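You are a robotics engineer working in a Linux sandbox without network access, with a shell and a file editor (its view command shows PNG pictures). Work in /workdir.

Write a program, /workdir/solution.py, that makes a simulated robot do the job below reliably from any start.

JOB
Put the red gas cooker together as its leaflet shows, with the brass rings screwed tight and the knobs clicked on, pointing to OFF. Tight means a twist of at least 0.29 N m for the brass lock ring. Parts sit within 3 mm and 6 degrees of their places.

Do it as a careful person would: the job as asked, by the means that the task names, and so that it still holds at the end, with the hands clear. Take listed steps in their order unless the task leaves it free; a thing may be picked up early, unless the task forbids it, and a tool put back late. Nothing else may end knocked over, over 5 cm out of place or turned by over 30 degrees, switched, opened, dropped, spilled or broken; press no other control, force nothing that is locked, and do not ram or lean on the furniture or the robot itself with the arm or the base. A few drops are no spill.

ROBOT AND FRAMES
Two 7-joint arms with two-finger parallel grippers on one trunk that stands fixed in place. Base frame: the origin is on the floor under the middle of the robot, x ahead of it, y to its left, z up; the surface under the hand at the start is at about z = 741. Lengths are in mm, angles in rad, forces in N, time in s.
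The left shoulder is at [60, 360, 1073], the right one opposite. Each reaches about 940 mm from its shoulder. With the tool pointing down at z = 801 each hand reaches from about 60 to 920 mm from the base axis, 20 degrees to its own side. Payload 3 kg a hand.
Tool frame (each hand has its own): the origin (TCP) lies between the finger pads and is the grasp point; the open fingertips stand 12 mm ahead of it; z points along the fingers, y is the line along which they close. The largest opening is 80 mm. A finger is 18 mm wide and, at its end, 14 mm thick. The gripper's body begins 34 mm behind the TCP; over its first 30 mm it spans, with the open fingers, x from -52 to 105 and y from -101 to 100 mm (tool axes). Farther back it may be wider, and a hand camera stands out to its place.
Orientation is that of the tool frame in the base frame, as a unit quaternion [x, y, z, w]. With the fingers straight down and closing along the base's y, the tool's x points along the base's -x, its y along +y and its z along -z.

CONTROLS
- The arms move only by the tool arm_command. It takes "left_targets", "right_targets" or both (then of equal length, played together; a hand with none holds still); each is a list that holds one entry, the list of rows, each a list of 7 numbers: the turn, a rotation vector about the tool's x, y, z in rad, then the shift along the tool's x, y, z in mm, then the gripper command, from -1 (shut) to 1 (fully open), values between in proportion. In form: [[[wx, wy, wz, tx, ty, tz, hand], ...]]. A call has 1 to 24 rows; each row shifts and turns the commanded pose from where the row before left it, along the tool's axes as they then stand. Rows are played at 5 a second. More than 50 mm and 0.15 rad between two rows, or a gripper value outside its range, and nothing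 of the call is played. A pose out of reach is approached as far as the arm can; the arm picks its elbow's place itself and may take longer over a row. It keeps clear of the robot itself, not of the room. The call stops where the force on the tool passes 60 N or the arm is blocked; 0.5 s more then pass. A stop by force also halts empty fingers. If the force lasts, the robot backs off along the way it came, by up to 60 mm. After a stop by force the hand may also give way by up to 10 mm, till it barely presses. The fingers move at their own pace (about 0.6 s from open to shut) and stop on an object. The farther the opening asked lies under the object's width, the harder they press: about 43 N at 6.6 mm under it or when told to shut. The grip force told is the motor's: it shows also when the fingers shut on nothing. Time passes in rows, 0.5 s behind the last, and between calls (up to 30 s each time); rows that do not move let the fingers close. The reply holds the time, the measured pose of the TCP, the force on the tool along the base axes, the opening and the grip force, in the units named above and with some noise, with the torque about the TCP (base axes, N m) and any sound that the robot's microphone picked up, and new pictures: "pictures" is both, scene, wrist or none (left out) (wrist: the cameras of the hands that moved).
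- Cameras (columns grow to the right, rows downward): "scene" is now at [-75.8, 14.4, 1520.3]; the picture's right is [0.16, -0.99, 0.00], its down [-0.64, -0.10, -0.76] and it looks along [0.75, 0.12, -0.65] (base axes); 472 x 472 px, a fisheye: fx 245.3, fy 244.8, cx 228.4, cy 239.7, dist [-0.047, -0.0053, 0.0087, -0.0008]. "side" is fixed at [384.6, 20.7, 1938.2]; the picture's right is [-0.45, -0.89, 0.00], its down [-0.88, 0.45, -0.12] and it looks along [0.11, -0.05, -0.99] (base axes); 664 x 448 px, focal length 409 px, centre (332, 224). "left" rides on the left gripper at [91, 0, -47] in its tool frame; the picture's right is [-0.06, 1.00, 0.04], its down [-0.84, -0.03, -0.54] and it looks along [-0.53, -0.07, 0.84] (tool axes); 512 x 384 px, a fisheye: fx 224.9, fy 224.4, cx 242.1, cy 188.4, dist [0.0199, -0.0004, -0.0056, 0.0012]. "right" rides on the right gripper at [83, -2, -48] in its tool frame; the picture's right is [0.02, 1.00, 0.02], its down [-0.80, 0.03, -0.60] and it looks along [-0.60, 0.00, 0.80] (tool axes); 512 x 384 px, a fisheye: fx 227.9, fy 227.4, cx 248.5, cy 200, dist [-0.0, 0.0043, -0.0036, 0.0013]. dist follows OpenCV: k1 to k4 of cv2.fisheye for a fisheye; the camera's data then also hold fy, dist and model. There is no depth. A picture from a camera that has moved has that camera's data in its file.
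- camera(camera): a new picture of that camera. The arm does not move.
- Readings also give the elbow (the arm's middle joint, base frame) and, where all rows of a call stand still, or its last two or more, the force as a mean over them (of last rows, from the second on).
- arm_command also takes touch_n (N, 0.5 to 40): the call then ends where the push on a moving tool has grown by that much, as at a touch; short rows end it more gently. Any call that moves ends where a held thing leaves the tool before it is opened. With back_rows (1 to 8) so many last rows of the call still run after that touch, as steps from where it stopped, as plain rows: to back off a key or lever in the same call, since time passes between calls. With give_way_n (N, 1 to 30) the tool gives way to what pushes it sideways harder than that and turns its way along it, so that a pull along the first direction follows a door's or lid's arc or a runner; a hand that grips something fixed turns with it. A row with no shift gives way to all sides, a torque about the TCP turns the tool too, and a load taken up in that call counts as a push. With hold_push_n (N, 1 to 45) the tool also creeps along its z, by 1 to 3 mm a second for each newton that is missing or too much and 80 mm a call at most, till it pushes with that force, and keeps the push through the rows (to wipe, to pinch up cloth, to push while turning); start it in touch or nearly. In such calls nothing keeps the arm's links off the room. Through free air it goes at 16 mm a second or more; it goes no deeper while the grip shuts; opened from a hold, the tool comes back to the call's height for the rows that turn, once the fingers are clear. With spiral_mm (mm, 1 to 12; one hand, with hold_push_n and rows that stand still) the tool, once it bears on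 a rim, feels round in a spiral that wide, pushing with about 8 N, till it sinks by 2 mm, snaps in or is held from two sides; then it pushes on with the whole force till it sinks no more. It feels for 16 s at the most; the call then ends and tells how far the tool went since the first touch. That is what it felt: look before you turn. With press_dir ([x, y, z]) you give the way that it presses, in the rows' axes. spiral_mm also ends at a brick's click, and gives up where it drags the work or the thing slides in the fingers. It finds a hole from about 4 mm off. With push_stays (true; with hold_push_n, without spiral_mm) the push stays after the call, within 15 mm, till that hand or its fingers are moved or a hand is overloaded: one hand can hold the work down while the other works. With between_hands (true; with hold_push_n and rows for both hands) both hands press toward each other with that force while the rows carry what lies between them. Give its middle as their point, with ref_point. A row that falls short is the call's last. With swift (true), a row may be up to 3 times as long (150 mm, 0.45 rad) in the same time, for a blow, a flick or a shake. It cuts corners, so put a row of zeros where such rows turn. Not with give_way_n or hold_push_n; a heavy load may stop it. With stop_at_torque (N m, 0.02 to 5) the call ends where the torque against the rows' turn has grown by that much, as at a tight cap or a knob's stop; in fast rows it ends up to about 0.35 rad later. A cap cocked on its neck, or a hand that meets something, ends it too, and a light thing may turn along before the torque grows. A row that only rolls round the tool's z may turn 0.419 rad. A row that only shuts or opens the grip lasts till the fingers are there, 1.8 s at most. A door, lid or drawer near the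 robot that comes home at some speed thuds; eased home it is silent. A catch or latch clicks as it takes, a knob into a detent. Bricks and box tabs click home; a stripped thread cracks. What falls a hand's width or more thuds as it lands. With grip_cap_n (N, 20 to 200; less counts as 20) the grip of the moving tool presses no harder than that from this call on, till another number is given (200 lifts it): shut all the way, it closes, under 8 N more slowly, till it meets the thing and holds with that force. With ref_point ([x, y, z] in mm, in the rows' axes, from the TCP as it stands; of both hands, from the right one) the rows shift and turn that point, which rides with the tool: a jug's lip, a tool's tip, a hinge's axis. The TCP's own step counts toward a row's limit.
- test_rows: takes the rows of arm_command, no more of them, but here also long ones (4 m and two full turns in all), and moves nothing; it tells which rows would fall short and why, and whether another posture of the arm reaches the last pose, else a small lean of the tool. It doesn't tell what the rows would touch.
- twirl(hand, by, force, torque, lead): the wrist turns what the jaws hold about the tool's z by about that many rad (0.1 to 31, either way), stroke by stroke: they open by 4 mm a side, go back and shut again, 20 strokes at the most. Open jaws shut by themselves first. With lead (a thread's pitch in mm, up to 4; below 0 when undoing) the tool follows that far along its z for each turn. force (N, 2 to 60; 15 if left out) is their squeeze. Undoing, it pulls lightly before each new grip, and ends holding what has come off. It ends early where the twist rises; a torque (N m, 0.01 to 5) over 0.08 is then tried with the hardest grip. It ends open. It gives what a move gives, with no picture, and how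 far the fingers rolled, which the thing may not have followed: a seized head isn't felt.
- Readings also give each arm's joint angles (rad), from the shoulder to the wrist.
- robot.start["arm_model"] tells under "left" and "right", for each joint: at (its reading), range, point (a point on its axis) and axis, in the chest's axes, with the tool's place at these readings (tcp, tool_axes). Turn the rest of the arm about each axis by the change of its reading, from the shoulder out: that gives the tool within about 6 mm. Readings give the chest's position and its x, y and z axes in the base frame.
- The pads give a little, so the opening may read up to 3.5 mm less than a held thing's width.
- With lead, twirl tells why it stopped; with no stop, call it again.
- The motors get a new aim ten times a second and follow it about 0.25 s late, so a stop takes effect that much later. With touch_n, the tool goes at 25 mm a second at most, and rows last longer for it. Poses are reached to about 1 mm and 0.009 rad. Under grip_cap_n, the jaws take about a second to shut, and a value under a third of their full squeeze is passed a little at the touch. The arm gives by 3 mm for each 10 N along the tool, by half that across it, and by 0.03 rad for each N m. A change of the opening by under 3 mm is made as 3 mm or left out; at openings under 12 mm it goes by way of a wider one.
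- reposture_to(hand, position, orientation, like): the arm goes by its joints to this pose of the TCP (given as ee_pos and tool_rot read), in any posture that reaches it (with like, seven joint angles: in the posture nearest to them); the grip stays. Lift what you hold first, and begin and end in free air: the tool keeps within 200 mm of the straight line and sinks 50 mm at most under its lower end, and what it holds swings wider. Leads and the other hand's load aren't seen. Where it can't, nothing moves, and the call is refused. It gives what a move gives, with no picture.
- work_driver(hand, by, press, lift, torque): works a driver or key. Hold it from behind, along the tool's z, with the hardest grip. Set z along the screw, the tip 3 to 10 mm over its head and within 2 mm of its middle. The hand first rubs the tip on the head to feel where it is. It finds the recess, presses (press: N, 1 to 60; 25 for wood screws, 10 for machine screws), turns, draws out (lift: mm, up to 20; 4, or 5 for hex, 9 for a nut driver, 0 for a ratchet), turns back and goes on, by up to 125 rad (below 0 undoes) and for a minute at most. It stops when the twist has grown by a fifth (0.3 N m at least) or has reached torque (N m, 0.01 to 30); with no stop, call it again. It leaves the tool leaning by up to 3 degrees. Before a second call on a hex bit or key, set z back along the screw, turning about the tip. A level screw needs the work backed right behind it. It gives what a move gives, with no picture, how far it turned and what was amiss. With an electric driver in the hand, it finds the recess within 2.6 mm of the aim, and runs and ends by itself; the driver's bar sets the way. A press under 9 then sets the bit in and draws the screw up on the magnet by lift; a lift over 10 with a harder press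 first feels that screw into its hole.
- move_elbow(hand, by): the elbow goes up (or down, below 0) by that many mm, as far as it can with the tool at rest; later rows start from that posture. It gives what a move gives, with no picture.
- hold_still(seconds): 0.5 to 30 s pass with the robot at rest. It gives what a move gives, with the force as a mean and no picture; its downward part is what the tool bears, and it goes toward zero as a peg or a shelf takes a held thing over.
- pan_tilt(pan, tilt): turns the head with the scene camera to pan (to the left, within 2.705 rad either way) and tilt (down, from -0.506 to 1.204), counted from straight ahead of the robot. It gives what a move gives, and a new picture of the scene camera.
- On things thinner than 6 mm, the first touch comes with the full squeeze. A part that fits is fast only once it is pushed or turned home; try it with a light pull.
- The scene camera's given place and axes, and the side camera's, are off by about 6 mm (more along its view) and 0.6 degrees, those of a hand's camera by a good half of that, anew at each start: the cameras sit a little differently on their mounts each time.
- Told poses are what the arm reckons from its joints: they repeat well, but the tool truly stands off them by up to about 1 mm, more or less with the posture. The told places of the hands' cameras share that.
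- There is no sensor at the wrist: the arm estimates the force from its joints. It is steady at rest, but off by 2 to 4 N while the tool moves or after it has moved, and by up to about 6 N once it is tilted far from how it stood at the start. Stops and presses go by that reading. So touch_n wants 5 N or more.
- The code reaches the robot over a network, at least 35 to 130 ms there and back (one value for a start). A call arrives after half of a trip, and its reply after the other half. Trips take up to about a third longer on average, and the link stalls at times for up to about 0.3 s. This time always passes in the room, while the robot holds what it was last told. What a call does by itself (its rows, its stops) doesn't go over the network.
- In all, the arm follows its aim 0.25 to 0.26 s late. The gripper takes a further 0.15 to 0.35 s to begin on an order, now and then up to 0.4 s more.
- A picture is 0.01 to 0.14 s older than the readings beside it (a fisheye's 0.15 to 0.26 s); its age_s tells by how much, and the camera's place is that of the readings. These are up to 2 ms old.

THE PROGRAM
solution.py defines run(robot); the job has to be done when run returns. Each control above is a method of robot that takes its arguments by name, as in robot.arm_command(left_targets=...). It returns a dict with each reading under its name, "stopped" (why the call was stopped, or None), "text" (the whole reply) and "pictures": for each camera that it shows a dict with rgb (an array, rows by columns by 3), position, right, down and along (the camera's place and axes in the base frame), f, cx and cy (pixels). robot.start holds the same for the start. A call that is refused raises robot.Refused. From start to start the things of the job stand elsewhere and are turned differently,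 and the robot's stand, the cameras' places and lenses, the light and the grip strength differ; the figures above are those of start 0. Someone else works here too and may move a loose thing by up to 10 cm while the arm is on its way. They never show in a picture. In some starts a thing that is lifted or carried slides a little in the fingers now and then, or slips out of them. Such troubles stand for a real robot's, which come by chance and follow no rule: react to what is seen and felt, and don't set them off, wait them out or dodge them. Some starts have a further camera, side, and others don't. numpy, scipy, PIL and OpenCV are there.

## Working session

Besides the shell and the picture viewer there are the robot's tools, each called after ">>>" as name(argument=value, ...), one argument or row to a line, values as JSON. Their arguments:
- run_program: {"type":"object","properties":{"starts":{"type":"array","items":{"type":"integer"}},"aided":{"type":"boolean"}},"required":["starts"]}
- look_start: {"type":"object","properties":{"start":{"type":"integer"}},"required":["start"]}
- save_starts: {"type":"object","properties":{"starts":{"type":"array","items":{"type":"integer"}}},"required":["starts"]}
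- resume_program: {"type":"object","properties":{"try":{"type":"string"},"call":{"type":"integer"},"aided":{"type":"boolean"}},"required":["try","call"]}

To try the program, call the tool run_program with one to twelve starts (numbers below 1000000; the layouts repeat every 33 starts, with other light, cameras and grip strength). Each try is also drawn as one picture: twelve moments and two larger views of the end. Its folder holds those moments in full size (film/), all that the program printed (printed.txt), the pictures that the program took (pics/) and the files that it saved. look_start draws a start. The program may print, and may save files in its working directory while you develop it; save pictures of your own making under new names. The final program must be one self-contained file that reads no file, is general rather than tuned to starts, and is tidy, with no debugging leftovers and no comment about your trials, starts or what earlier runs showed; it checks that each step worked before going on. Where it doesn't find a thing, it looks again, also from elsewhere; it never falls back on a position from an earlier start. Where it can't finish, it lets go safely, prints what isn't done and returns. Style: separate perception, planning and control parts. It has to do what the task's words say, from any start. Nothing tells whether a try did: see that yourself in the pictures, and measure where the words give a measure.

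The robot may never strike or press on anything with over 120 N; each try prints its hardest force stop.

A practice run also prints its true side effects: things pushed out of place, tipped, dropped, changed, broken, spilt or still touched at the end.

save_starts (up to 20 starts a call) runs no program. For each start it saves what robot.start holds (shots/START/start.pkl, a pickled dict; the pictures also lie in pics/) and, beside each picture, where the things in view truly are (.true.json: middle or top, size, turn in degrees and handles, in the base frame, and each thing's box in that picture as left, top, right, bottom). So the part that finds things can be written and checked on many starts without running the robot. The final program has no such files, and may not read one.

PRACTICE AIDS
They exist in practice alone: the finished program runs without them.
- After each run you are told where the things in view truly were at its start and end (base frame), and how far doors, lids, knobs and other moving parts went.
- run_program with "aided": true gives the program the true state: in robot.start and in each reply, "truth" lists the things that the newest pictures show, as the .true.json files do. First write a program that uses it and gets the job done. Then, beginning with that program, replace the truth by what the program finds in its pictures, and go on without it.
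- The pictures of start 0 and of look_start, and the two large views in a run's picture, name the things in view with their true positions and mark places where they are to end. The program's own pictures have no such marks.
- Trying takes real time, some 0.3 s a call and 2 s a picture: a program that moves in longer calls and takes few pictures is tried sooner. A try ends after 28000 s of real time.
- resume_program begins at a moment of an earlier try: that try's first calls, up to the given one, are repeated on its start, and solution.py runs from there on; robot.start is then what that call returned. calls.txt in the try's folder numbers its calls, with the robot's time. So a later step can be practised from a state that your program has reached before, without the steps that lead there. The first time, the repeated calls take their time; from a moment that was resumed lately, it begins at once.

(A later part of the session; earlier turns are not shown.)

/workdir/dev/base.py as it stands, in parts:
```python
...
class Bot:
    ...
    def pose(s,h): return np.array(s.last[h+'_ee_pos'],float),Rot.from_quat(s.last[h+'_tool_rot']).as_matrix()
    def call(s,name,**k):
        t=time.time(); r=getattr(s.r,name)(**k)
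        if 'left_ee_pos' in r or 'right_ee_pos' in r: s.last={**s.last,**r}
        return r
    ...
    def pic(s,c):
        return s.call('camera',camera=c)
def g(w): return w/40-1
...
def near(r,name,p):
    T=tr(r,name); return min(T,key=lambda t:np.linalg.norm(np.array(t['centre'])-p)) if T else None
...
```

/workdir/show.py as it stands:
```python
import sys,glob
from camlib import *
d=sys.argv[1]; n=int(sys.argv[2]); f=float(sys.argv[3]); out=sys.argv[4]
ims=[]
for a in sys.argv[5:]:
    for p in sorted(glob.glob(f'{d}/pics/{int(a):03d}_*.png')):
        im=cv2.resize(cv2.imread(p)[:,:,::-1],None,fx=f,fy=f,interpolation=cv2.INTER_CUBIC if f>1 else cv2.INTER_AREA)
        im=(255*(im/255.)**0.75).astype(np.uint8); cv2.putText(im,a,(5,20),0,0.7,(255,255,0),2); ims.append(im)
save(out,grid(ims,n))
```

```bash
cd /workdir; cat runs/012_start2/calls.txt | tr '\n' ';'; cat dev/base.py > solution.py; cat >> solution.py <<'E'
def run(robot):
    b=Bot(robot); h='right'; B=np.array([798.9,-93.8,796.])
    def cmd(rows,tag,**k):
        r=b.call('arm_command',right_targets=[rows],**k); p,R=b.pose(h)
        print(tag,r['right_ee_pos'],round(np.degrees(np.arctan2(R[1,0],R[0,0])),1),r['right_ft_force'],r['right_torque'],r['right_grip_width'],r['right_gripper_force'],r['text'].split('head pan')[1][22:150]); return r
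    for s in range(7):
        for i in range(3):
            r=cmd([[0,0,0.1,0,0,0,-1]]*10,'turn',hold_push_n=4,stop_at_torque=0.6)
            if r['stopped']: break
        print(near(b.pic(h),'lock',B))
        if r['stopped']: break
        cmd([[0,0,0,0,0,0,g(56)]]+[[0,0,-0.3,0,0,0,g(56)]]*10+[[0,0,0,0,0,0,g(56)]]*2+[[0,0,0,0,0,0,-1]],'back')
E
```

```text
1 3.0 s arm_command;2 4.7 s arm_command;3 6.3 s arm_command;4 7.9 s arm_command;5 9.7 s arm_command;6 12.3 s arm_command;7 13.9 s arm_command;8 16.3 s arm_command;9 17.1 s arm_command;10 17.2 s camera;11 18.0 s arm_command;12 21.6 s arm_command;13 21.7 s camera;14 22.4 s arm_command;15 23.5 s arm_command;16 23.5 s camera;17 24.3 s arm_command;18 26.0 s arm_command;19 26.1 s camera;20 28.1 s arm_command;21 29.3 s arm_command;22 30.4 s arm_command;23 32.2 s arm_command;24 35.2 s arm_command;25 37.6 s arm_command;26 38.5 s arm_command;27 38.6 s camera;28 39.4 s arm_command;29 43.0 s arm_command;30 43.1 s camera;
```

>>> resume_program(
  try="runs/012_start2",
  call=30,
  aided=true,
)

```text
start 2: the program ran to its end; ended at 134 s after 35 calls; force stops 1, the hardest at 60 N; side effects: cooker lock0 is still touched; picture: runs/013_start2/film.png
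truly, at the start (base frame, mm): gas cooker middle [779.0, -14.0, 782.0], turned -90.0 degrees; drip bowl middle [539.0, 236.0, 746.0], turned 119.0 degrees; large flame spreader middle [538.0, -119.0, 751.0], turned 77.0 degrees; large burner cover middle [613.0, 74.0, 745.0], turned 73.0 degrees; round pot stand middle [805.0, 328.0, 771.0], turned -87.0 degrees; drip bowl middle [558.0, -332.0, 746.0], turned 87.0 degrees; small flame spreader middle [557.0, 126.0, 751.0], turned -116.0 degrees; small burner cover middle [450.0, -17.0, 745.0], turned -108.0 degrees; round pot stand middle [873.0, -315.0, 771.0], turned 64.0 degrees; brass lock ring middle [480.0, -184.0, 746.0], turned 67.0 degrees; cooker knob middle [616.0, -169.0, 753.0], turned 95.0 degrees; brass lock ring middle [637.0, -50.0, 746.0], turned -153.0 degrees; cooker knob middle [666.0, 205.0, 753.0], turned 83.0 degrees; brass dome middle [657.0, 427.0, 748.0], turned 114.0 degrees; wooden crank grip middle [602.0, 486.0, 760.0], turned 46.0 degrees; thumb nut middle [745.0, 428.0, 747.0], turned 100.0 degrees
truly, at the end (base frame, mm): gas cooker middle [779.0, -14.0, 782.0], turned -90.0 degrees; drip bowl middle [539.0, 236.0, 746.0], turned 119.0 degrees; large flame spreader middle [538.0, -119.0, 751.0], turned 77.0 degrees; large burner cover middle [613.0, 74.0, 745.0], turned 73.0 degrees; round pot stand middle [805.0, 328.0, 771.0], turned -87.0 degrees; drip bowl middle [798.0, -93.0, 802.0], turned -39.0 degrees; small flame spreader middle [557.0, 126.0, 751.0], turned -116.0 degrees; small burner cover middle [450.0, -17.0, 745.0], turned -108.0 degrees; round pot stand middle [873.0, -315.0, 771.0], turned 64.0 degrees; brass lock ring middle [799.0, -94.0, 806.0], turned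 23.0 degrees; cooker knob middle [616.0, -169.0, 753.0], turned 95.0 degrees; brass lock ring middle [637.0, -50.0, 746.0], turned -153.0 degrees; cooker knob middle [666.0, 205.0, 753.0], turned 83.0 degrees; gas cooker leaflet middle [1006.0, -19.0, 870.0], turned -93.0 degrees; brass dome middle [657.0, 427.0, 748.0], turned 114.0 degrees; wooden crank grip middle [602.0, 486.0, 760.0], turned 46.0 degrees
44.6 26.6 stops so far: 1, the hardest at 60 N
{'centre': [799.0, -94.0, 809.0], 'yaw': -2.0, 'tilt': 0, 'foot_top_z': [802.0, 816.0]}
back [799.2, -94.3, 813.4] 20.1 [-1.0, -0.5, 0.5] [-0.12, -0.15, 0.08] 44.2 27.2 stops so far: 1, the hardest at 60 N
turn [799.2, -94.3, 813.1] -37.3 [-3.1, -1.8, 3.9] [0.04, -0.18, 0.1] 44.2 26.6 stops so far: 1, the hardest at 60 N
turn [799.1, -94.2, 812.6] -94.6 [-2.9, -0.9, 5.0] [0.07, -0.1, 0.05] 44.2 26.7 stops so far: 1, the hardest at 60 N
turn [799.0, -94.2, 812.3] -152.0 [-1.9, -0.9, 4.0] [-0.07, -0.11, 0.04] 44.2 26.8 stops so far: 1, the hardest at 60 N
{'centre': [799.0, -94.0, 809.0], 'yaw': -173.0, 'tilt': 0, 'foot_top_z': [802.0, 816.0]}
back [799.5, -94.1, 811.1] 19.9 [-0.7, -1.0, -0.2] [0.06, -0.07, -0.03] 43.6 26.7 stops so far: 1, the hardest at 60 N
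turn [799.7, -94.6, 810.9] -37.4 [-3.6, -3.1, 4.3] [-0.13, -0.01, -0.01] 43.2 26.1 stops so far: 1, the hardest at 60 N
turn [799.0, -95.0, 810.9] -94.8 [-2.3, -3.8, 1.8] [-0.01, -0.3, -0.05] 43.2 26.4 stops so far: 1, the hardest at 60 N
turn [798.7, -94.5, 810.9] -151.9 [-7.3, -5.2, 6.4] [0.11, 0.01, 0.04] 43.2 26.2 stops so far: 1, the hardest at 60 N
{'centre': [799.0, -94.0, 808.0], 'yaw': 13.0, 'tilt': 0, 'foot_top_z': [801.0, 815.0]}
back [799.4, -94.3, 810.8] 19.8 [-1.3, -1.8, 4.5] [0.01, -0.01, 0.09] 44.2 26.9 stops so far: 1, the hardest at 60 N
turn [799.5, -94.5, 810.8] -37.4 [-0.9, -1.9, 3.4] [-0.09, 0.33, -0.04] 44.2 26.6 stops so far: 1, the hardest at 60 N
turn [799.2, -94.6, 810.8] -94.6 [0.3, -0.8, 3.8] [0.02, 0.61, -0.03] 43.9 31.6 stops so far: 1, the hardest at 60 N
turn [799.2, -94.3, 810.8] -152.0 [-0.4, -0.5, 4.3] [-0.14, -0.21, 0.04] 43.6 29.7 stops so far: 1, the hardest at 60 N
{'centre': [799.0, -94.0, 807.0], 'yaw': -164.0, 'tilt': 0, 'foot_top_z': [800.0, 814.0]}
back [799.8, -94.1, 810.8] 20.0 [-2.1, -0.4, 4.7] [0.0, -0.2, 0.04] 44.6 26.7 stops so far: 1, the hardest at 60 N
turn [799.7, -94.7, 810.8] -37.3 [-2.8, -3.9, 4.8] [0.34, -0.3, 0.04] 44.6 26.2 stops so far: 1, the hardest at 60 N
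turn [799.2, -94.8, 810.8] -94.8 [-2.2, -3.8, 3.5] [-0.11, -0.22, -0.02] 44.6 26.3 stops so far: 1, the hardest at 60 N
turn [798.9, -94.5, 810.8] -152.1 [-0.3, -2.8, 4.5] [0.26, -0.01, 0.01] 44.6 26.3 stops so far: 1, the hardest at 60 N
{'centre': [799.0, -94.0, 806.0], 'yaw': 23.0, 'tilt': 0, 'foot_top_z': [799.0, 813.0]}
back [799.1, -94.4, 810.8] 19.9 [-0.6, -2.2, 3.9] [0.05, -0.08, 0.01] 44.6 27.0 stops so far: 1, the hardest at 60 N
```

```bash
cd /workdir; head -20 runs/013_start2/printed.txt | sed 's/stops so far.*//'; d=runs/013_start2; L=$(ls $d/pics/*right.png | sed 's/.*\///; s/_.*//; s/^0*//' | tr '\n' ' '); echo $L; python3 show.py $d 2 1.5 v/a.png $(echo $L | awk '{print $1,$NF}'); python3 show.py runs/012_start2 3 1.2 v/b.png $(ls runs/012_start2/pics/*right.png | sed 's/.*\///; s/_.*//; s/^0*//')
```

```text
turn [798.8, -93.7, 820.7] -37.6 [-1.3, -0.8, 1.0] [0.12, -0.36, 0.05] 43.2 25.7 
turn [799.0, -93.7, 820.4] -94.6 [-2.0, -1.2, 4.1] [-0.09, -0.11, 0.1] 43.2 25.5 
turn [799.0, -93.7, 820.1] -152.1 [-0.9, -2.2, 2.1] [0.13, -0.33, 0.08] 43.2 25.7 
{'centre': [799.0, -94.0, 811.0], 'yaw': -17.0, 'tilt': 0, 'foot_top_z': [804.0, 818.0]}
back [799.3, -93.9, 819.3] 20.0 [-0.9, -1.3, 0.1] [0.03, -0.22, 0.06] 44.2 26.7 
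turn [799.3, -94.1, 818.9] -37.3 [-4.7, -0.6, 3.5] [-0.1, -0.16, -0.03] 44.2 26.4 
turn [799.1, -94.1, 818.4] -94.8 [-1.0, -1.0, 4.0] [0.05, 0.05, -0.18] 44.2 26.2 
turn [798.9, -93.9, 818.1] -152.1 [-2.0, -0.8, 4.3] [0.1, -0.06, -0.04] 44.2 27.0 
{'centre': [799.0, -94.0, 810.0], 'yaw': 171.0, 'tilt': 0, 'foot_top_z': [803.0, 817.0]}
back [799.1, -93.8, 816.1] 20.2 [-0.4, -0.9, -0.1] [0.05, -0.09, 0.14] 44.6 27.0 
turn [799.1, -94.0, 815.8] -37.3 [-1.8, -2.8, 4.3] [0.17, 0.08, -0.02] 44.6 26.4 
turn [799.0, -94.2, 815.5] -94.8 [-2.9, -1.4, 3.5] [-0.02, -0.08, 0.07] 44.6 27.1 
turn [798.9, -94.0, 815.2] -152.1 [-1.3, -2.0, 4.3] [0.13, 0.08, -0.03] 44.6 26.6 
{'centre': [799.0, -94.0, 809.0], 'yaw': -2.0, 'tilt': 0, 'foot_top_z': [802.0, 816.0]}
back [799.2, -94.3, 813.4] 20.1 [-1.0, -0.5, 0.5] [-0.12, -0.15, 0.08] 44.2 27.2 
turn [799.2, -94.3, 813.1] -37.3 [-3.1, -1.8, 3.9] [0.04, -0.18, 0.1] 44.2 26.6 
turn [799.1, -94.2, 812.6] -94.6 [-2.9, -0.9, 5.0] [0.07, -0.1, 0.05] 44.2 26.7 
turn [799.0, -94.2, 812.3] -152.0 [-1.9, -0.9, 4.0] [-0.07, -0.11, 0.04] 44.2 26.8 
{'centre': [799.0, -94.0, 809.0], 'yaw': -173.0, 'tilt': 0, 'foot_top_z': [802.0, 816.0]}
back [799.5, -94.1, 811.1] 19.9 [-0.7, -1.0, -0.2] [0.06, -0.07, -0.03] 43.6 26.7 
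38 43 50 57 64 71 78 84
```

View /workdir/v/b.png

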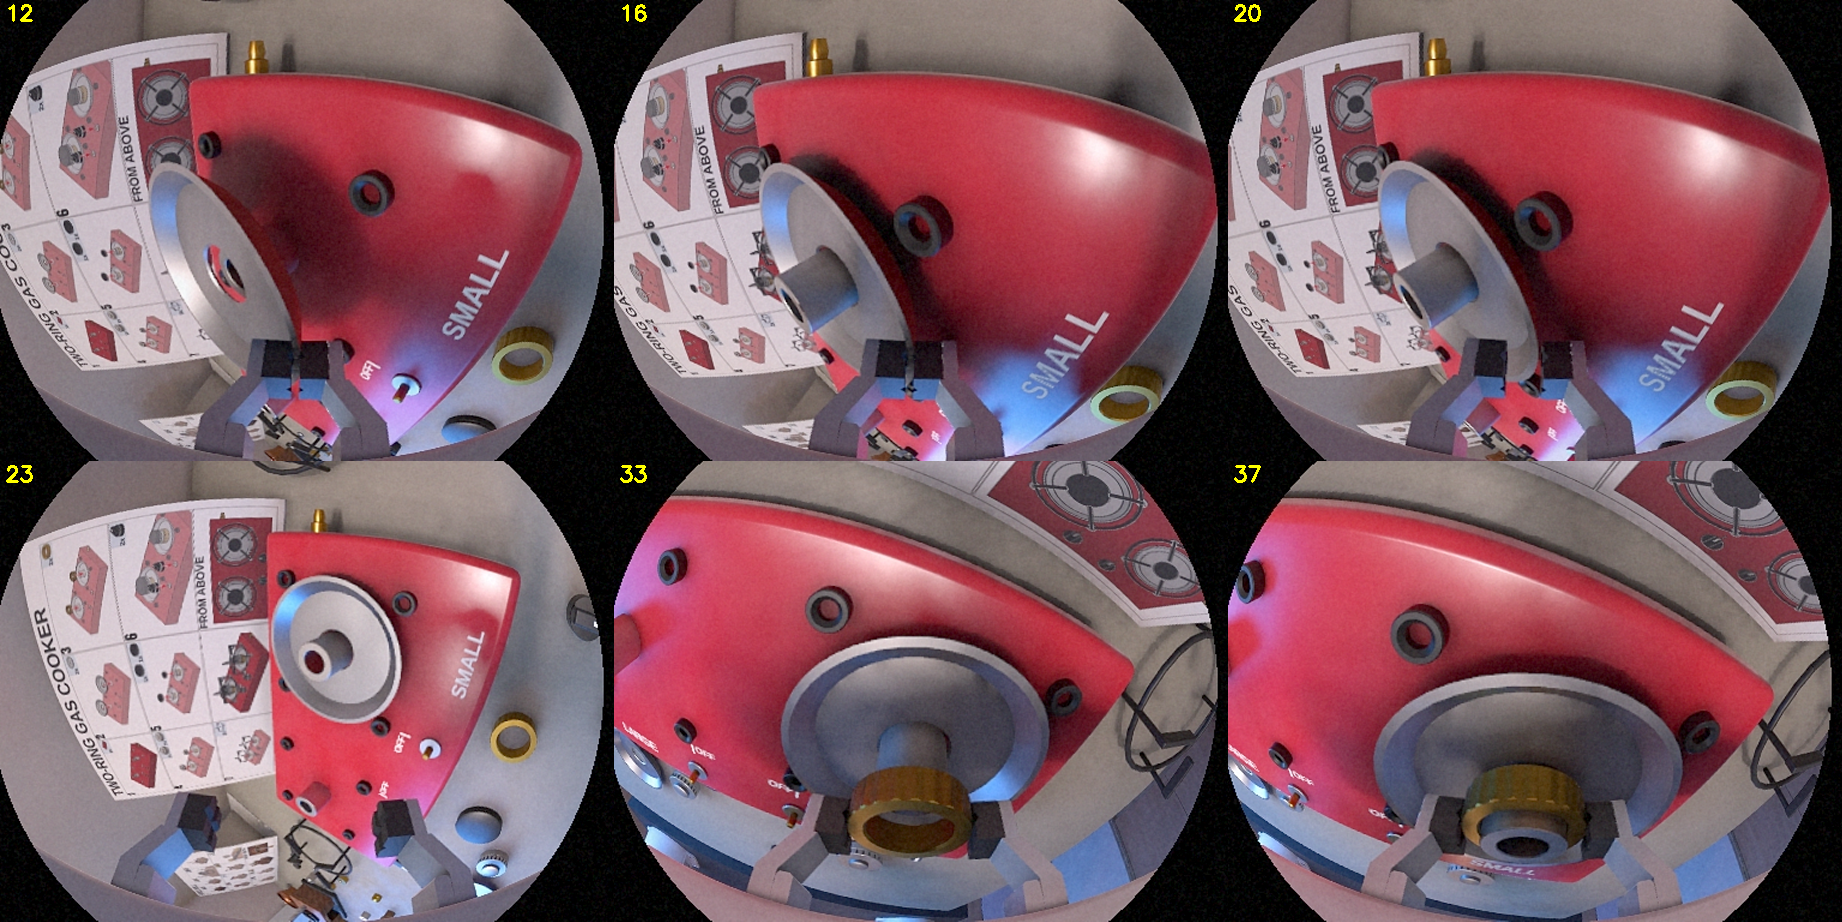

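```bash
cd /workdir && ls && ls dev runs && cat dev/base.py && cat camlib.py && cat summ.py && cat show.py
```

```text
camlib.py
dev
pics
runs
shots
show.py
solution.py
start0
summ.py
v
dev:
base.py
exp_bowl.py
measure.py

runs:
003_start2
004_start2
005_start2
006_start2
007_start2
008_start2
009_start2
010_start2
011_start2
012_start2
013_start2
import numpy as np, cv2, json, pickle, time
from scipy.spatial.transform import Rotation as Rot
DOWN=np.array([[-1.,0,0],[0,1,0],[0,0,-1]])
def Rz(a): return Rot.from_rotvec([0,0,a]).as_matrix()
def Ry(a): return Rot.from_rotvec([0,a,0]).as_matrix()
def ori(cam_az,lean=0.0):
    "cam_az: azimuth (deg) of the tool's +x; lean (deg): fingers point toward the camera's side"
    return Rz(np.radians(cam_az)+np.pi)@DOWN@Ry(np.radians(lean))
class Bot:
    def __init__(s,robot):
        s.r=robot; s.last=robot.start; s.cmd={h:s.pose(h) for h in ('left','right')}
    def pose(s,h): return np.array(s.last[h+'_ee_pos'],float),Rot.from_quat(s.last[h+'_tool_rot']).as_matrix()
    def call(s,name,**k):
        t=time.time(); r=getattr(s.r,name)(**k)
        if 'left_ee_pos' in r or 'right_ee_pos' in r: s.last={**s.last,**r}
        return r
    def rows(s,h,p,R,g,step=40,turn=0.14,start=None):
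        p0,R0=start or s.pose(h); w=Rot.from_matrix(R0.T@R).as_rotvec(); d=np.asarray(p,float)-p0
        n=int(max(1,np.ceil(np.linalg.norm(d)/step),np.ceil(np.linalg.norm(w)/turn))); out=[]
        for i in range(n):
            Ri=R0@Rot.from_rotvec(w*i/n).as_matrix(); out.append([*map(float,w/n),*map(float,Ri.T@d/n),float(g)])
        return out
    def go(s,h,p,R,g=1,step=40,turn=0.14,say=False,**k):
        rows=s.rows(h,p,R,g,step,turn,s.cmd[h])
        for i in range(0,len(rows),24):
            r=s.call('arm_command',**{h+'_targets':[rows[i:i+24]]},**k)
            if r['stopped']: break
        q,Q=s.pose(h); short=np.linalg.norm(q-p)>6 or Rot.from_matrix(Q@R.T).magnitude()>0.05; say=say or short; s.cmd[h]=(q,Q) if short or r['stopped'] or 'hold_push_n' in k or 'give_way_n' in k else (np.array(p,float),R)
        if say or r['stopped']: print(h,'go',np.round(p,1),'err',(q-p).round(1),np.degrees(Rot.from_matrix(Q@R.T).as_rotvec()).round(2),'F',s.last[h+'_ft_force'],s.last[h+'_torque'],'w',s.last[h+'_grip_width'],'t',s.last['clock'],r['stopped'])
        return r
    def pic(s,c):
        return s.call('camera',camera=c)
def g(w): return w/40-1
def tr(r,name): return [{k:t[k] for k in t if k not in('box','size','name')} for t in r.get('truth',[]) if name in t['name']]

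def Rv(v): return Rot.from_rotvec(v).as_matrix()
def near(r,name,p):
    T=tr(r,name); return min(T,key=lambda t:np.linalg.norm(np.array(t['centre'])-p)) if T else None
Z=np.array([0,0,1.])
import numpy as np, cv2, json
def load(path):
    c=json.load(open(path+'.json')); c={k:(np.array(v,float) if isinstance(v,list) else v) for k,v in c.items()}
    c['rgb']=cv2.imread(path+'.png')[:,:,::-1].copy(); return c
def project(c,P):
    P=np.asarray(P,float); R=np.array([c['right'],c['down'],c['along']])
    q=(P-c['position'])@R.T
    if c.get('model')=='fisheye':
        r=np.hypot(q[...,0],q[...,1]); th=np.arctan2(r,q[...,2]); k=c['dist']; t2=th*th
        td=th*(1+t2*(k[0]+t2*(k[1]+t2*(k[2]+t2*k[3])))); s=td/np.maximum(r,1e-9)
        return np.stack([c['f']*q[...,0]*s+c['cx'],c.get('fy',c['f'])*q[...,1]*s+c['cy']],-1)
    return np.stack([c['f']*q[...,0]/q[...,2]+c['cx'],c.get('fy',c['f'])*q[...,1]/q[...,2]+c['cy']],-1)
def rays(c,uv):
    uv=np.asarray(uv,float); x=(uv[...,0]-c['cx'])/c['f']; y=(uv[...,1]-c['cy'])/c.get('fy',c['f'])
    R=np.array([c['right'],c['down'],c['along']])
    if c.get('model')=='fisheye':
        td=np.hypot(x,y); th=td.copy(); k=c['dist']
        for _ in range(8):
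            t2=th*th; th=td/(1+t2*(k[0]+t2*(k[1]+t2*(k[2]+t2*k[3]))))
        s=np.sin(th)/np.maximum(td,1e-9); d=np.stack([x*s,y*s,np.cos(th)],-1)
    else:
        d=np.stack([x,y,np.ones_like(x)],-1); d/=np.linalg.norm(d,axis=-1,keepdims=True)
    return d@R
def plane(c,uv,z):
    d=rays(c,uv); t=(z-c['position'][2])/d[...,2]; return c['position']+d*t[...,None]
def warp(c,O,ex,ey,w,h,interp=cv2.INTER_CUBIC):
    j,i=np.meshgrid(np.arange(w)-(w-1)/2,np.arange(h)-(h-1)/2)
    P=np.asarray(O,float)+j[...,None]*np.asarray(ex,float)+i[...,None]*np.asarray(ey,float)
    uv=project(c,P).astype(np.float32)
    return cv2.remap(c['rgb'],uv[...,0],uv[...,1],interp)
def top(c,O,res,w,h):
    return warp(c,O,[0,-res,0],[-res,0,0],w,h)
def save(n,im): cv2.imwrite(n,im[:,:,::-1] if im.ndim==3 else im)
def grid(ims,n):
    h=max(i.shape[0] for i in ims); w=max(i.shape[1] for i in ims)
    G=np.zeros((h*((len(ims)+n-1)//n),w*n,3),np.uint8)
    for k,i in enumerate(ims):
        if i.ndim==2: i=np.dstack([i]*3)
        G[k//n*h:k//n*h+i.shape[0],k%n*w:k%n*w+i.shape[1]]=i
    return G
def gam(im,g=0.6): return (255*(im/255.)**g).astype(np.uint8)
def ruled(im,res,step=10):
    im=im.copy(); h,w=im.shape[:2]; o=im.copy()
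    for k in range(-30,31):
        x=int(round((w-1)/2+k*step/res)); y=int(round((h-1)/2+k*step/res))
        cv2.line(o,(x,0),(x,h),(0,255,0),1); cv2.line(o,(0,y),(w,y),(0,255,0),1)
    im=cv2.addWeighted(im,0.75,o,0.25,0)
    for k in range(-30,31):
        x=int(round((w-1)/2+k*step/res)); y=int(round((h-1)/2+k*step/res))
        cv2.putText(im,str(k*step),(x+2,12),0,0.4,(255,255,0),1); cv2.putText(im,str(-k*step),(2,y-2),0,0.4,(255,255,0),1)
    return im
import pickle,json,glob,numpy as np
def truth(s):
    T={}
    for f in glob.glob(f'shots/{s}/pics/*.true.json'):
        for t in json.load(open(f))['things']:
            T[(t['name'],tuple(t.get('centre',t.get('top',[]))))]=t
    return list(T.values())
if __name__=='__main__':
  for s in range(33):
    st=pickle.load(open(f'shots/{s}/start.pkl','rb'))
    print('==',s,list(st['pictures']),st['left_ee_pos'],st['right_ee_pos'],st['head pan, tilt'],st['chest position'])
    for t in sorted(truth(s),key=lambda t:t['name']):
        if s<3 or t['name']=='gas cooker': print('   ',{k:v for k,v in t.items() if k!='box'})
import sys,glob
from camlib import *
d=sys.argv[1]; n=int(sys.argv[2]); f=float(sys.argv[3]); out=sys.argv[4]
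ims=[]
for a in sys.argv[5:]:
    for p in sorted(glob.glob(f'{d}/pics/{int(a):03d}_*.png')):
        im=cv2.resize(cv2.imread(p)[:,:,::-1],None,fx=f,fy=f,interpolation=cv2.INTER_CUBIC if f>1 else cv2.INTER_AREA)
        im=(255*(im/255.)**0.75).astype(np.uint8); cv2.putText(im,a,(5,20),0,0.7,(255,255,0),2); ims.append(im)
save(out,grid(ims,n))
```

```bash
cd /workdir && cat dev/measure.py && sed -n '/^def run/,$p' solution.py && tail -40 runs/013_start2/printed.txt && tail -50 runs/013_start2/calls.txt
```

```text
import sys; sys.path.insert(0,'.')
from camlib import *
from scipy.spatial.transform import Rotation as Rot
from scipy.optimize import least_squares
from scipy.ndimage import map_coordinates
def corr(c,x):
    R=np.array([c['right'],c['down'],c['along']]); U,_,V=np.linalg.svd(R); R=U@V
    R2=Rot.from_rotvec(x[3:6]*0.01).as_matrix()@R; d=dict(c); d['position']=c['position']+x[:3]@R; d['right'],d['down'],d['along']=R2; return d
def circ(cx,cy,z,r,n): 
    a=np.arange(n)*2*np.pi/n; return np.c_[cx+r*np.cos(a),cy+r*np.sin(a),np.full(n,z)],np.c_[-np.sin(a),np.cos(a),0*a]
def search(c,P,T,rng):
    uv=project(c,P); t=project(c,P+0.1*T)-uv; t/=np.linalg.norm(t,axis=1,keepdims=True); n=np.c_[t[:,1],-t[:,0]]
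    s=np.arange(-rng-0.5,rng+0.51,0.25); q=(uv[:,None]+s[None,:,None]*n[:,None]).astype(np.float32)
    v=cv2.remap(c['sm'],q[...,0],q[...,1],cv2.INTER_CUBIC); g=np.linalg.norm(v[:,4:]-v[:,:-4],axis=2); s=s[2:-2]
    k=g.argmax(1); ok=(k>0)&(k<len(s)-1)&(g.max(1)>8); k=np.clip(k,1,len(s)-2); i=np.arange(len(k))
    a,b,d=g[i,k-1],g[i,k],g[i,k+1]; off=s[k]+0.25*0.5*(a-d)/np.minimum(a-2*b+d,-1e-6)
    ok&=(uv[:,1]>4)&(uv[:,1]<275)&(np.hypot(uv[:,0]-c['cx'],uv[:,1]-c['cy'])<240)
    return uv+off[:,None]*n,n,ok
def fit(names,model,p0,sig,cal=np.zeros(6),calsig=3,out='v/a.png',viewsig=0.3):
    cs=[load(n) for n in names]
    for c in cs: c['sm']=cv2.GaussianBlur(c['rgb'].astype(np.float32),(0,0),0.6)
    keys=list(p0); x0=np.r_[cal,[p0[k] for k in keys],np.zeros(3*len(cs))]; sg=np.r_[[calsig]*3,[calsig/5]*3,[sig.get(k,3) for k in keys],[viewsig]*3*len(cs)]; x=x0.copy(); m=6+len(keys)
    def view(x,i):
        c=corr(cs[i],x); c['position']=c['position']+x[m+3*i:m+3*i+3]; return c
    for rng in [2.5,2,1.5,1.5,1.2]:
        obs=[]
        P,T,mode=model(dict(zip(keys,x[6:m])))
        for i in range(len(cs)):
            c=view(x,i); out_=np.c_[T[:,1],-T[:,0]]; near=((c['position']-P)[:,:2]*out_).sum(1)>0
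            e,n,ok=search(c,P,T,rng); ok&=(mode==0)|((mode==1)&near)|((mode==-1)&~near); obs.append((e,n,ok))
        def res(x):
            P,T,_=model(dict(zip(keys,x[6:m])))
            r=np.concatenate([((project(view(x,i),P[ok])-e[ok])*n[ok]).sum(1) for i,(e,n,ok) in enumerate(obs)]); s=rng/5
            return np.r_[np.sign(r)*s*np.sqrt(np.log1p((r/s)**2)),(x-x0)/sg*0.5]
        r=least_squares(res,x,max_nfev=15); x=r.x
    print('cal',x[:6].round(2),'rms',np.sqrt((r.fun**2).mean()).round(3),len(r.fun)); print({k:round(float(v),2) for k,v in zip(keys,x[6:m])}); print(x[m:].reshape(-1,3).round(2).tolist())
    ims=[]
    for i,c in enumerate(cs):
        im=cv2.resize(gam(c['rgb']),None,fx=2,fy=2,interpolation=cv2.INTER_CUBIC)
        for u in project(view(x,i),P[obs[i][2]]): im[int(np.clip(round(u[1]*2+.5),0,767)),int(np.clip(round(u[0]*2+.5),0,1023))]=(0,255,0)
        ims.append(im)
    save(out,grid(ims[:4],2)); return x[:6]
def build(L,p):
    P=np.vstack([l[0][0] for l in L]); T=np.vstack([l[0][1] for l in L]); M=np.concatenate([np.full(len(l[0][0]),l[1]) for l in L])
    R=Rot.from_rotvec([0,0,np.radians(p.get('yaw',0))]).as_matrix(); return P@R.T+[p['x'],p['y'],p.get('z',739.6)],T@R.T,M
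def cooker(p):
    L=[]
    for s in (-1,1):
        L+=[(circ(s*p['bx'],20,86,p['tr'],40),0),(circ(s*p['bx'],20,86,p['ti'],30),0),(circ(s*p['kx'],p['ky'],p['wz'],p['wr'],20),-1),(circ(s*p['kx'],p['ky'],p['top'],p['wr'],20),1),(circ(s*p['kx'],p['ky'],p['pz'],p['pr'],12),-1)]
        for a in (-1,1):
            for b in (-1,1): L+=[(circ(s*p['bx']+a*p['so'],20+b*p['so'],p['sz'],p['sr'],24),-1),(circ(s*p['bx']+a*p['so'],20+b*p['so'],p['top'],p['sr'],24),1)]
    return build(L,p)
if __name__=='__main__':
    d='runs/004_start2/pics/%03d_right'; e='runs/005_start2/pics/%03d_right'
    cal=fit([d%10,d%28,d%31,d%35,d%5,d%17,d%70,d%38,d%73,'shots/2/pics/000_right'],cooker,dict(x=779,y=-4,z=739.6,yaw=-90.29,bx=90,tr=15,ti=9,kx=40,ky=-74,wz=58,wr=9,top=56,pz=70,pr=2.7,so=50.2,sz=62,sr=8),{},cal=np.array([1.6,1,4.7,.46,-.08,-.46]))
    fit([d%59,d%63,d%66],lambda p:build([(circ(0,0,p['h'],p['r'],80),-1),(circ(0,0,p['h'],p['r2'],80),0),(circ(0,0,p['h3'],p['r3'],80),-1),(circ(0,0,p['h4'],p['r4'],40),1)],p),dict(x=558,y=-332,h=14,r=59,r2=55,h3=2,r3=47,h4=2,r4=17),{},cal,0.01,'v/b.png')
    fit([d%52,d%56,e%69,e%74,e%45],lambda p:build([(circ(0,0,p['h'],p['r'],80),0),(circ(0,0,p['h0'],p['r'],80),1),(circ(0,0,p['h2'],p['r2'],40),-1)],p),dict(x=538,y=-119,h=18,h0=0,r=29,r2=12,h2=22),{},cal,0.01,'v/c.png',0.7)
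    fit([d%38,d%42,d%52,d%56,d%45],lambda p:build([(circ(0,0,p['h'],p['r'],80),0),(circ(0,0,p['h0'],p['r'],80),1),(circ(0,0,p['h'],p['r2'],40),1)],p),dict(x=637,y=-50,h=14,h0=0,r=22.5,r2=16),{},cal,0.01,'v/c.png')
    fit([d%45,d%49,d%52,d%56,e%45,e%50,e%69],lambda p:build([(circ(0,0,p['h'],p['r'],80),-1),(circ(0,0,p['h0'],p['r'],80),1)],p),dict(x=616,y=-169,h=15,h0=0,r=16),{},cal,0.01,'v/c.png')
    fit([d%38,d%42,d%52,d%31,d%10,d%5],lambda p:build([(circ(0,0,p['h'],p['r'],80),-1),(circ(0,0,p['h0'],p['r'],80),1)],p),dict(x=613,y=74,h=10,h0=0,r=29),{},cal,0.01,'v/c.png')
def run(robot):
    b=Bot(robot); h='right'; B=np.array([798.9,-93.8,796.])
    def cmd(rows,tag,**k):
        r=b.call('arm_command',right_targets=[rows],**k); p,R=b.pose(h)
        print(tag,r['right_ee_pos'],round(np.degrees(np.arctan2(R[1,0],R[0,0])),1),r['right_ft_force'],r['right_torque'],r['right_grip_width'],r['right_gripper_force'],r['text'].split('head pan')[1][22:150]); return r
    for s in range(7):
        for i in range(3):
            r=cmd([[0,0,0.1,0,0,0,-1]]*10,'turn',hold_push_n=4,stop_at_torque=0.6)
            if r['stopped']: break
        print(near(b.pic(h),'lock',B))
        if r['stopped']: break
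        cmd([[0,0,0,0,0,0,g(56)]]+[[0,0,-0.3,0,0,0,g(56)]]*10+[[0,0,0,0,0,0,g(56)]]*2+[[0,0,0,0,0,0,-1]],'back')
turn [798.8, -93.7, 820.7] -37.6 [-1.3, -0.8, 1.0] [0.12, -0.36, 0.05] 43.2 25.7 stops so far: 1, the hardest at 60 N
turn [799.0, -93.7, 820.4] -94.6 [-2.0, -1.2, 4.1] [-0.09, -0.11, 0.1] 43.2 25.5 stops so far: 1, the hardest at 60 N
turn [799.0, -93.7, 820.1] -152.1 [-0.9, -2.2, 2.1] [0.13, -0.33, 0.08] 43.2 25.7 stops so far: 1, the hardest at 60 N
{'centre': [799.0, -94.0, 811.0], 'yaw': -17.0, 'tilt': 0, 'foot_top_z': [804.0, 818.0]}
back [799.3, -93.9, 819.3] 20.0 [-0.9, -1.3, 0.1] [0.03, -0.22, 0.06] 44.2 26.7 stops so far: 1, the hardest at 60 N
turn [799.3, -94.1, 818.9] -37.3 [-4.7, -0.6, 3.5] [-0.1, -0.16, -0.03] 44.2 26.4 stops so far: 1, the hardest at 60 N
turn [799.1, -94.1, 818.4] -94.8 [-1.0, -1.0, 4.0] [0.05, 0.05, -0.18] 44.2 26.2 stops so far: 1, the hardest at 60 N
turn [798.9, -93.9, 818.1] -152.1 [-2.0, -0.8, 4.3] [0.1, -0.06, -0.04] 44.2 27.0 stops so far: 1, the hardest at 60 N
{'centre': [799.0, -94.0, 810.0], 'yaw': 171.0, 'tilt': 0, 'foot_top_z': [803.0, 817.0]}
back [799.1, -93.8, 816.1] 20.2 [-0.4, -0.9, -0.1] [0.05, -0.09, 0.14] 44.6 27.0 stops so far: 1, the hardest at 60 N
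turn [799.1, -94.0, 815.8] -37.3 [-1.8, -2.8, 4.3] [0.17, 0.08, -0.02] 44.6 26.4 stops so far: 1, the hardest at 60 N
turn [799.0, -94.2, 815.5] -94.8 [-2.9, -1.4, 3.5] [-0.02, -0.08, 0.07] 44.6 27.1 stops so far: 1, the hardest at 60 N
turn [798.9, -94.0, 815.2] -152.1 [-1.3, -2.0, 4.3] [0.13, 0.08, -0.03] 44.6 26.6 stops so far: 1, the hardest at 60 N
{'centre': [799.0, -94.0, 809.0], 'yaw': -2.0, 'tilt': 0, 'foot_top_z': [802.0, 816.0]}
back [799.2, -94.3, 813.4] 20.1 [-1.0, -0.5, 0.5] [-0.12, -0.15, 0.08] 44.2 27.2 stops so far: 1, the hardest at 60 N
turn [799.2, -94.3, 813.1] -37.3 [-3.1, -1.8, 3.9] [0.04, -0.18, 0.1] 44.2 26.6 stops so far: 1, the hardest at 60 N
turn [799.1, -94.2, 812.6] -94.6 [-2.9, -0.9, 5.0] [0.07, -0.1, 0.05] 44.2 26.7 stops so far: 1, the hardest at 60 N
turn [799.0, -94.2, 812.3] -152.0 [-1.9, -0.9, 4.0] [-0.07, -0.11, 0.04] 44.2 26.8 stops so far: 1, the hardest at 60 N
{'centre': [799.0, -94.0, 809.0], 'yaw': -173.0, 'tilt': 0, 'foot_top_z': [802.0, 816.0]}
back [799.5, -94.1, 811.1] 19.9 [-0.7, -1.0, -0.2] [0.06, -0.07, -0.03] 43.6 26.7 stops so far: 1, the hardest at 60 N
turn [799.7, -94.6, 810.9] -37.4 [-3.6, -3.1, 4.3] [-0.13, -0.01, -0.01] 43.2 26.1 stops so far: 1, the hardest at 60 N
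turn [799.0, -95.0, 810.9] -94.8 [-2.3, -3.8, 1.8] [-0.01, -0.3, -0.05] 43.2 26.4 stops so far: 1, the hardest at 60 N
turn [798.7, -94.5, 810.9] -151.9 [-7.3, -5.2, 6.4] [0.11, 0.01, 0.04] 43.2 26.2 stops so far: 1, the hardest at 60 N
{'centre': [799.0, -94.0, 808.0], 'yaw': 13.0, 'tilt': 0, 'foot_top_z': [801.0, 815.0]}
back [799.4, -94.3, 810.8] 19.8 [-1.3, -1.8, 4.5] [0.01, -0.01, 0.09] 44.2 26.9 stops so far: 1, the hardest at 60 N
turn [799.5, -94.5, 810.8] -37.4 [-0.9, -1.9, 3.4] [-0.09, 0.33, -0.04] 44.2 26.6 stops so far: 1, the hardest at 60 N
turn [799.2, -94.6, 810.8] -94.6 [0.3, -0.8, 3.8] [0.02, 0.61, -0.03] 43.9 31.6 stops so far: 1, the hardest at 60 N
turn [799.2, -94.3, 810.8] -152.0 [-0.4, -0.5, 4.3] [-0.14, -0.21, 0.04] 43.6 29.7 stops so far: 1, the hardest at 60 N
{'centre': [799.0, -94.0, 807.0], 'yaw': -164.0, 'tilt': 0, 'foot_top_z': [800.0, 814.0]}
back [799.8, -94.1, 810.8] 20.0 [-2.1, -0.4, 4.7] [0.0, -0.2, 0.04] 44.6 26.7 stops so far: 1, the hardest at 60 N
turn [799.7, -94.7, 810.8] -37.3 [-2.8, -3.9, 4.8] [0.34, -0.3, 0.04] 44.6 26.2 stops so far: 1, the hardest at 60 N
turn [799.2, -94.8, 810.8] -94.8 [-2.2, -3.8, 3.5] [-0.11, -0.22, -0.02] 44.6 26.3 stops so far: 1, the hardest at 60 N
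turn [798.9, -94.5, 810.8] -152.1 [-0.3, -2.8, 4.5] [0.26, -0.01, 0.01] 44.6 26.3 stops so far: 1, the hardest at 60 N
{'centre': [799.0, -94.0, 806.0], 'yaw': 23.0, 'tilt': 0, 'foot_top_z': [799.0, 813.0]}
back [799.1, -94.4, 810.8] 19.9 [-0.6, -2.2, 3.9] [0.05, -0.08, 0.01] 44.6 27.0 stops so far: 1, the hardest at 60 N
16 23.5 s camera
17 24.3 s arm_command
18 26.0 s arm_command
19 26.1 s camera
20 28.1 s arm_command
21 29.3 s arm_command
22 30.4 s arm_command
23 32.2 s arm_command
24 35.2 s arm_command
25 37.6 s arm_command
26 38.5 s arm_command
27 38.6 s camera
28 39.4 s arm_command
29 43.0 s arm_command
30 43.1 s camera
31 45.7 s arm_command
32 48.3 s arm_command
33 50.9 s arm_command
34 50.9 s camera
35 55.9 s arm_command
36 58.5 s arm_command
37 61.1 s arm_command
38 64.5 s arm_command
39 64.5 s camera
40 69.6 s arm_command
41 72.2 s arm_command
42 74.8 s arm_command
43 77.4 s arm_command
44 77.4 s camera
45 82.3 s arm_command
46 84.9 s arm_command
47 87.5 s arm_command
48 90.0 s arm_command
49 90.1 s camera
50 95.5 s arm_command
51 98.1 s arm_command
52 100.7 s arm_command
53 103.3 s arm_command
54 103.4 s camera
55 108.6 s arm_command
56 111.2 s arm_command
57 113.8 s arm_command
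58 116.4 s arm_command
59 116.4 s camera
60 121.2 s arm_command
61 123.8 s arm_command
62 126.3 s arm_command
63 128.9 s arm_command
64 129.0 s camera
65 133.9 s arm_command
```

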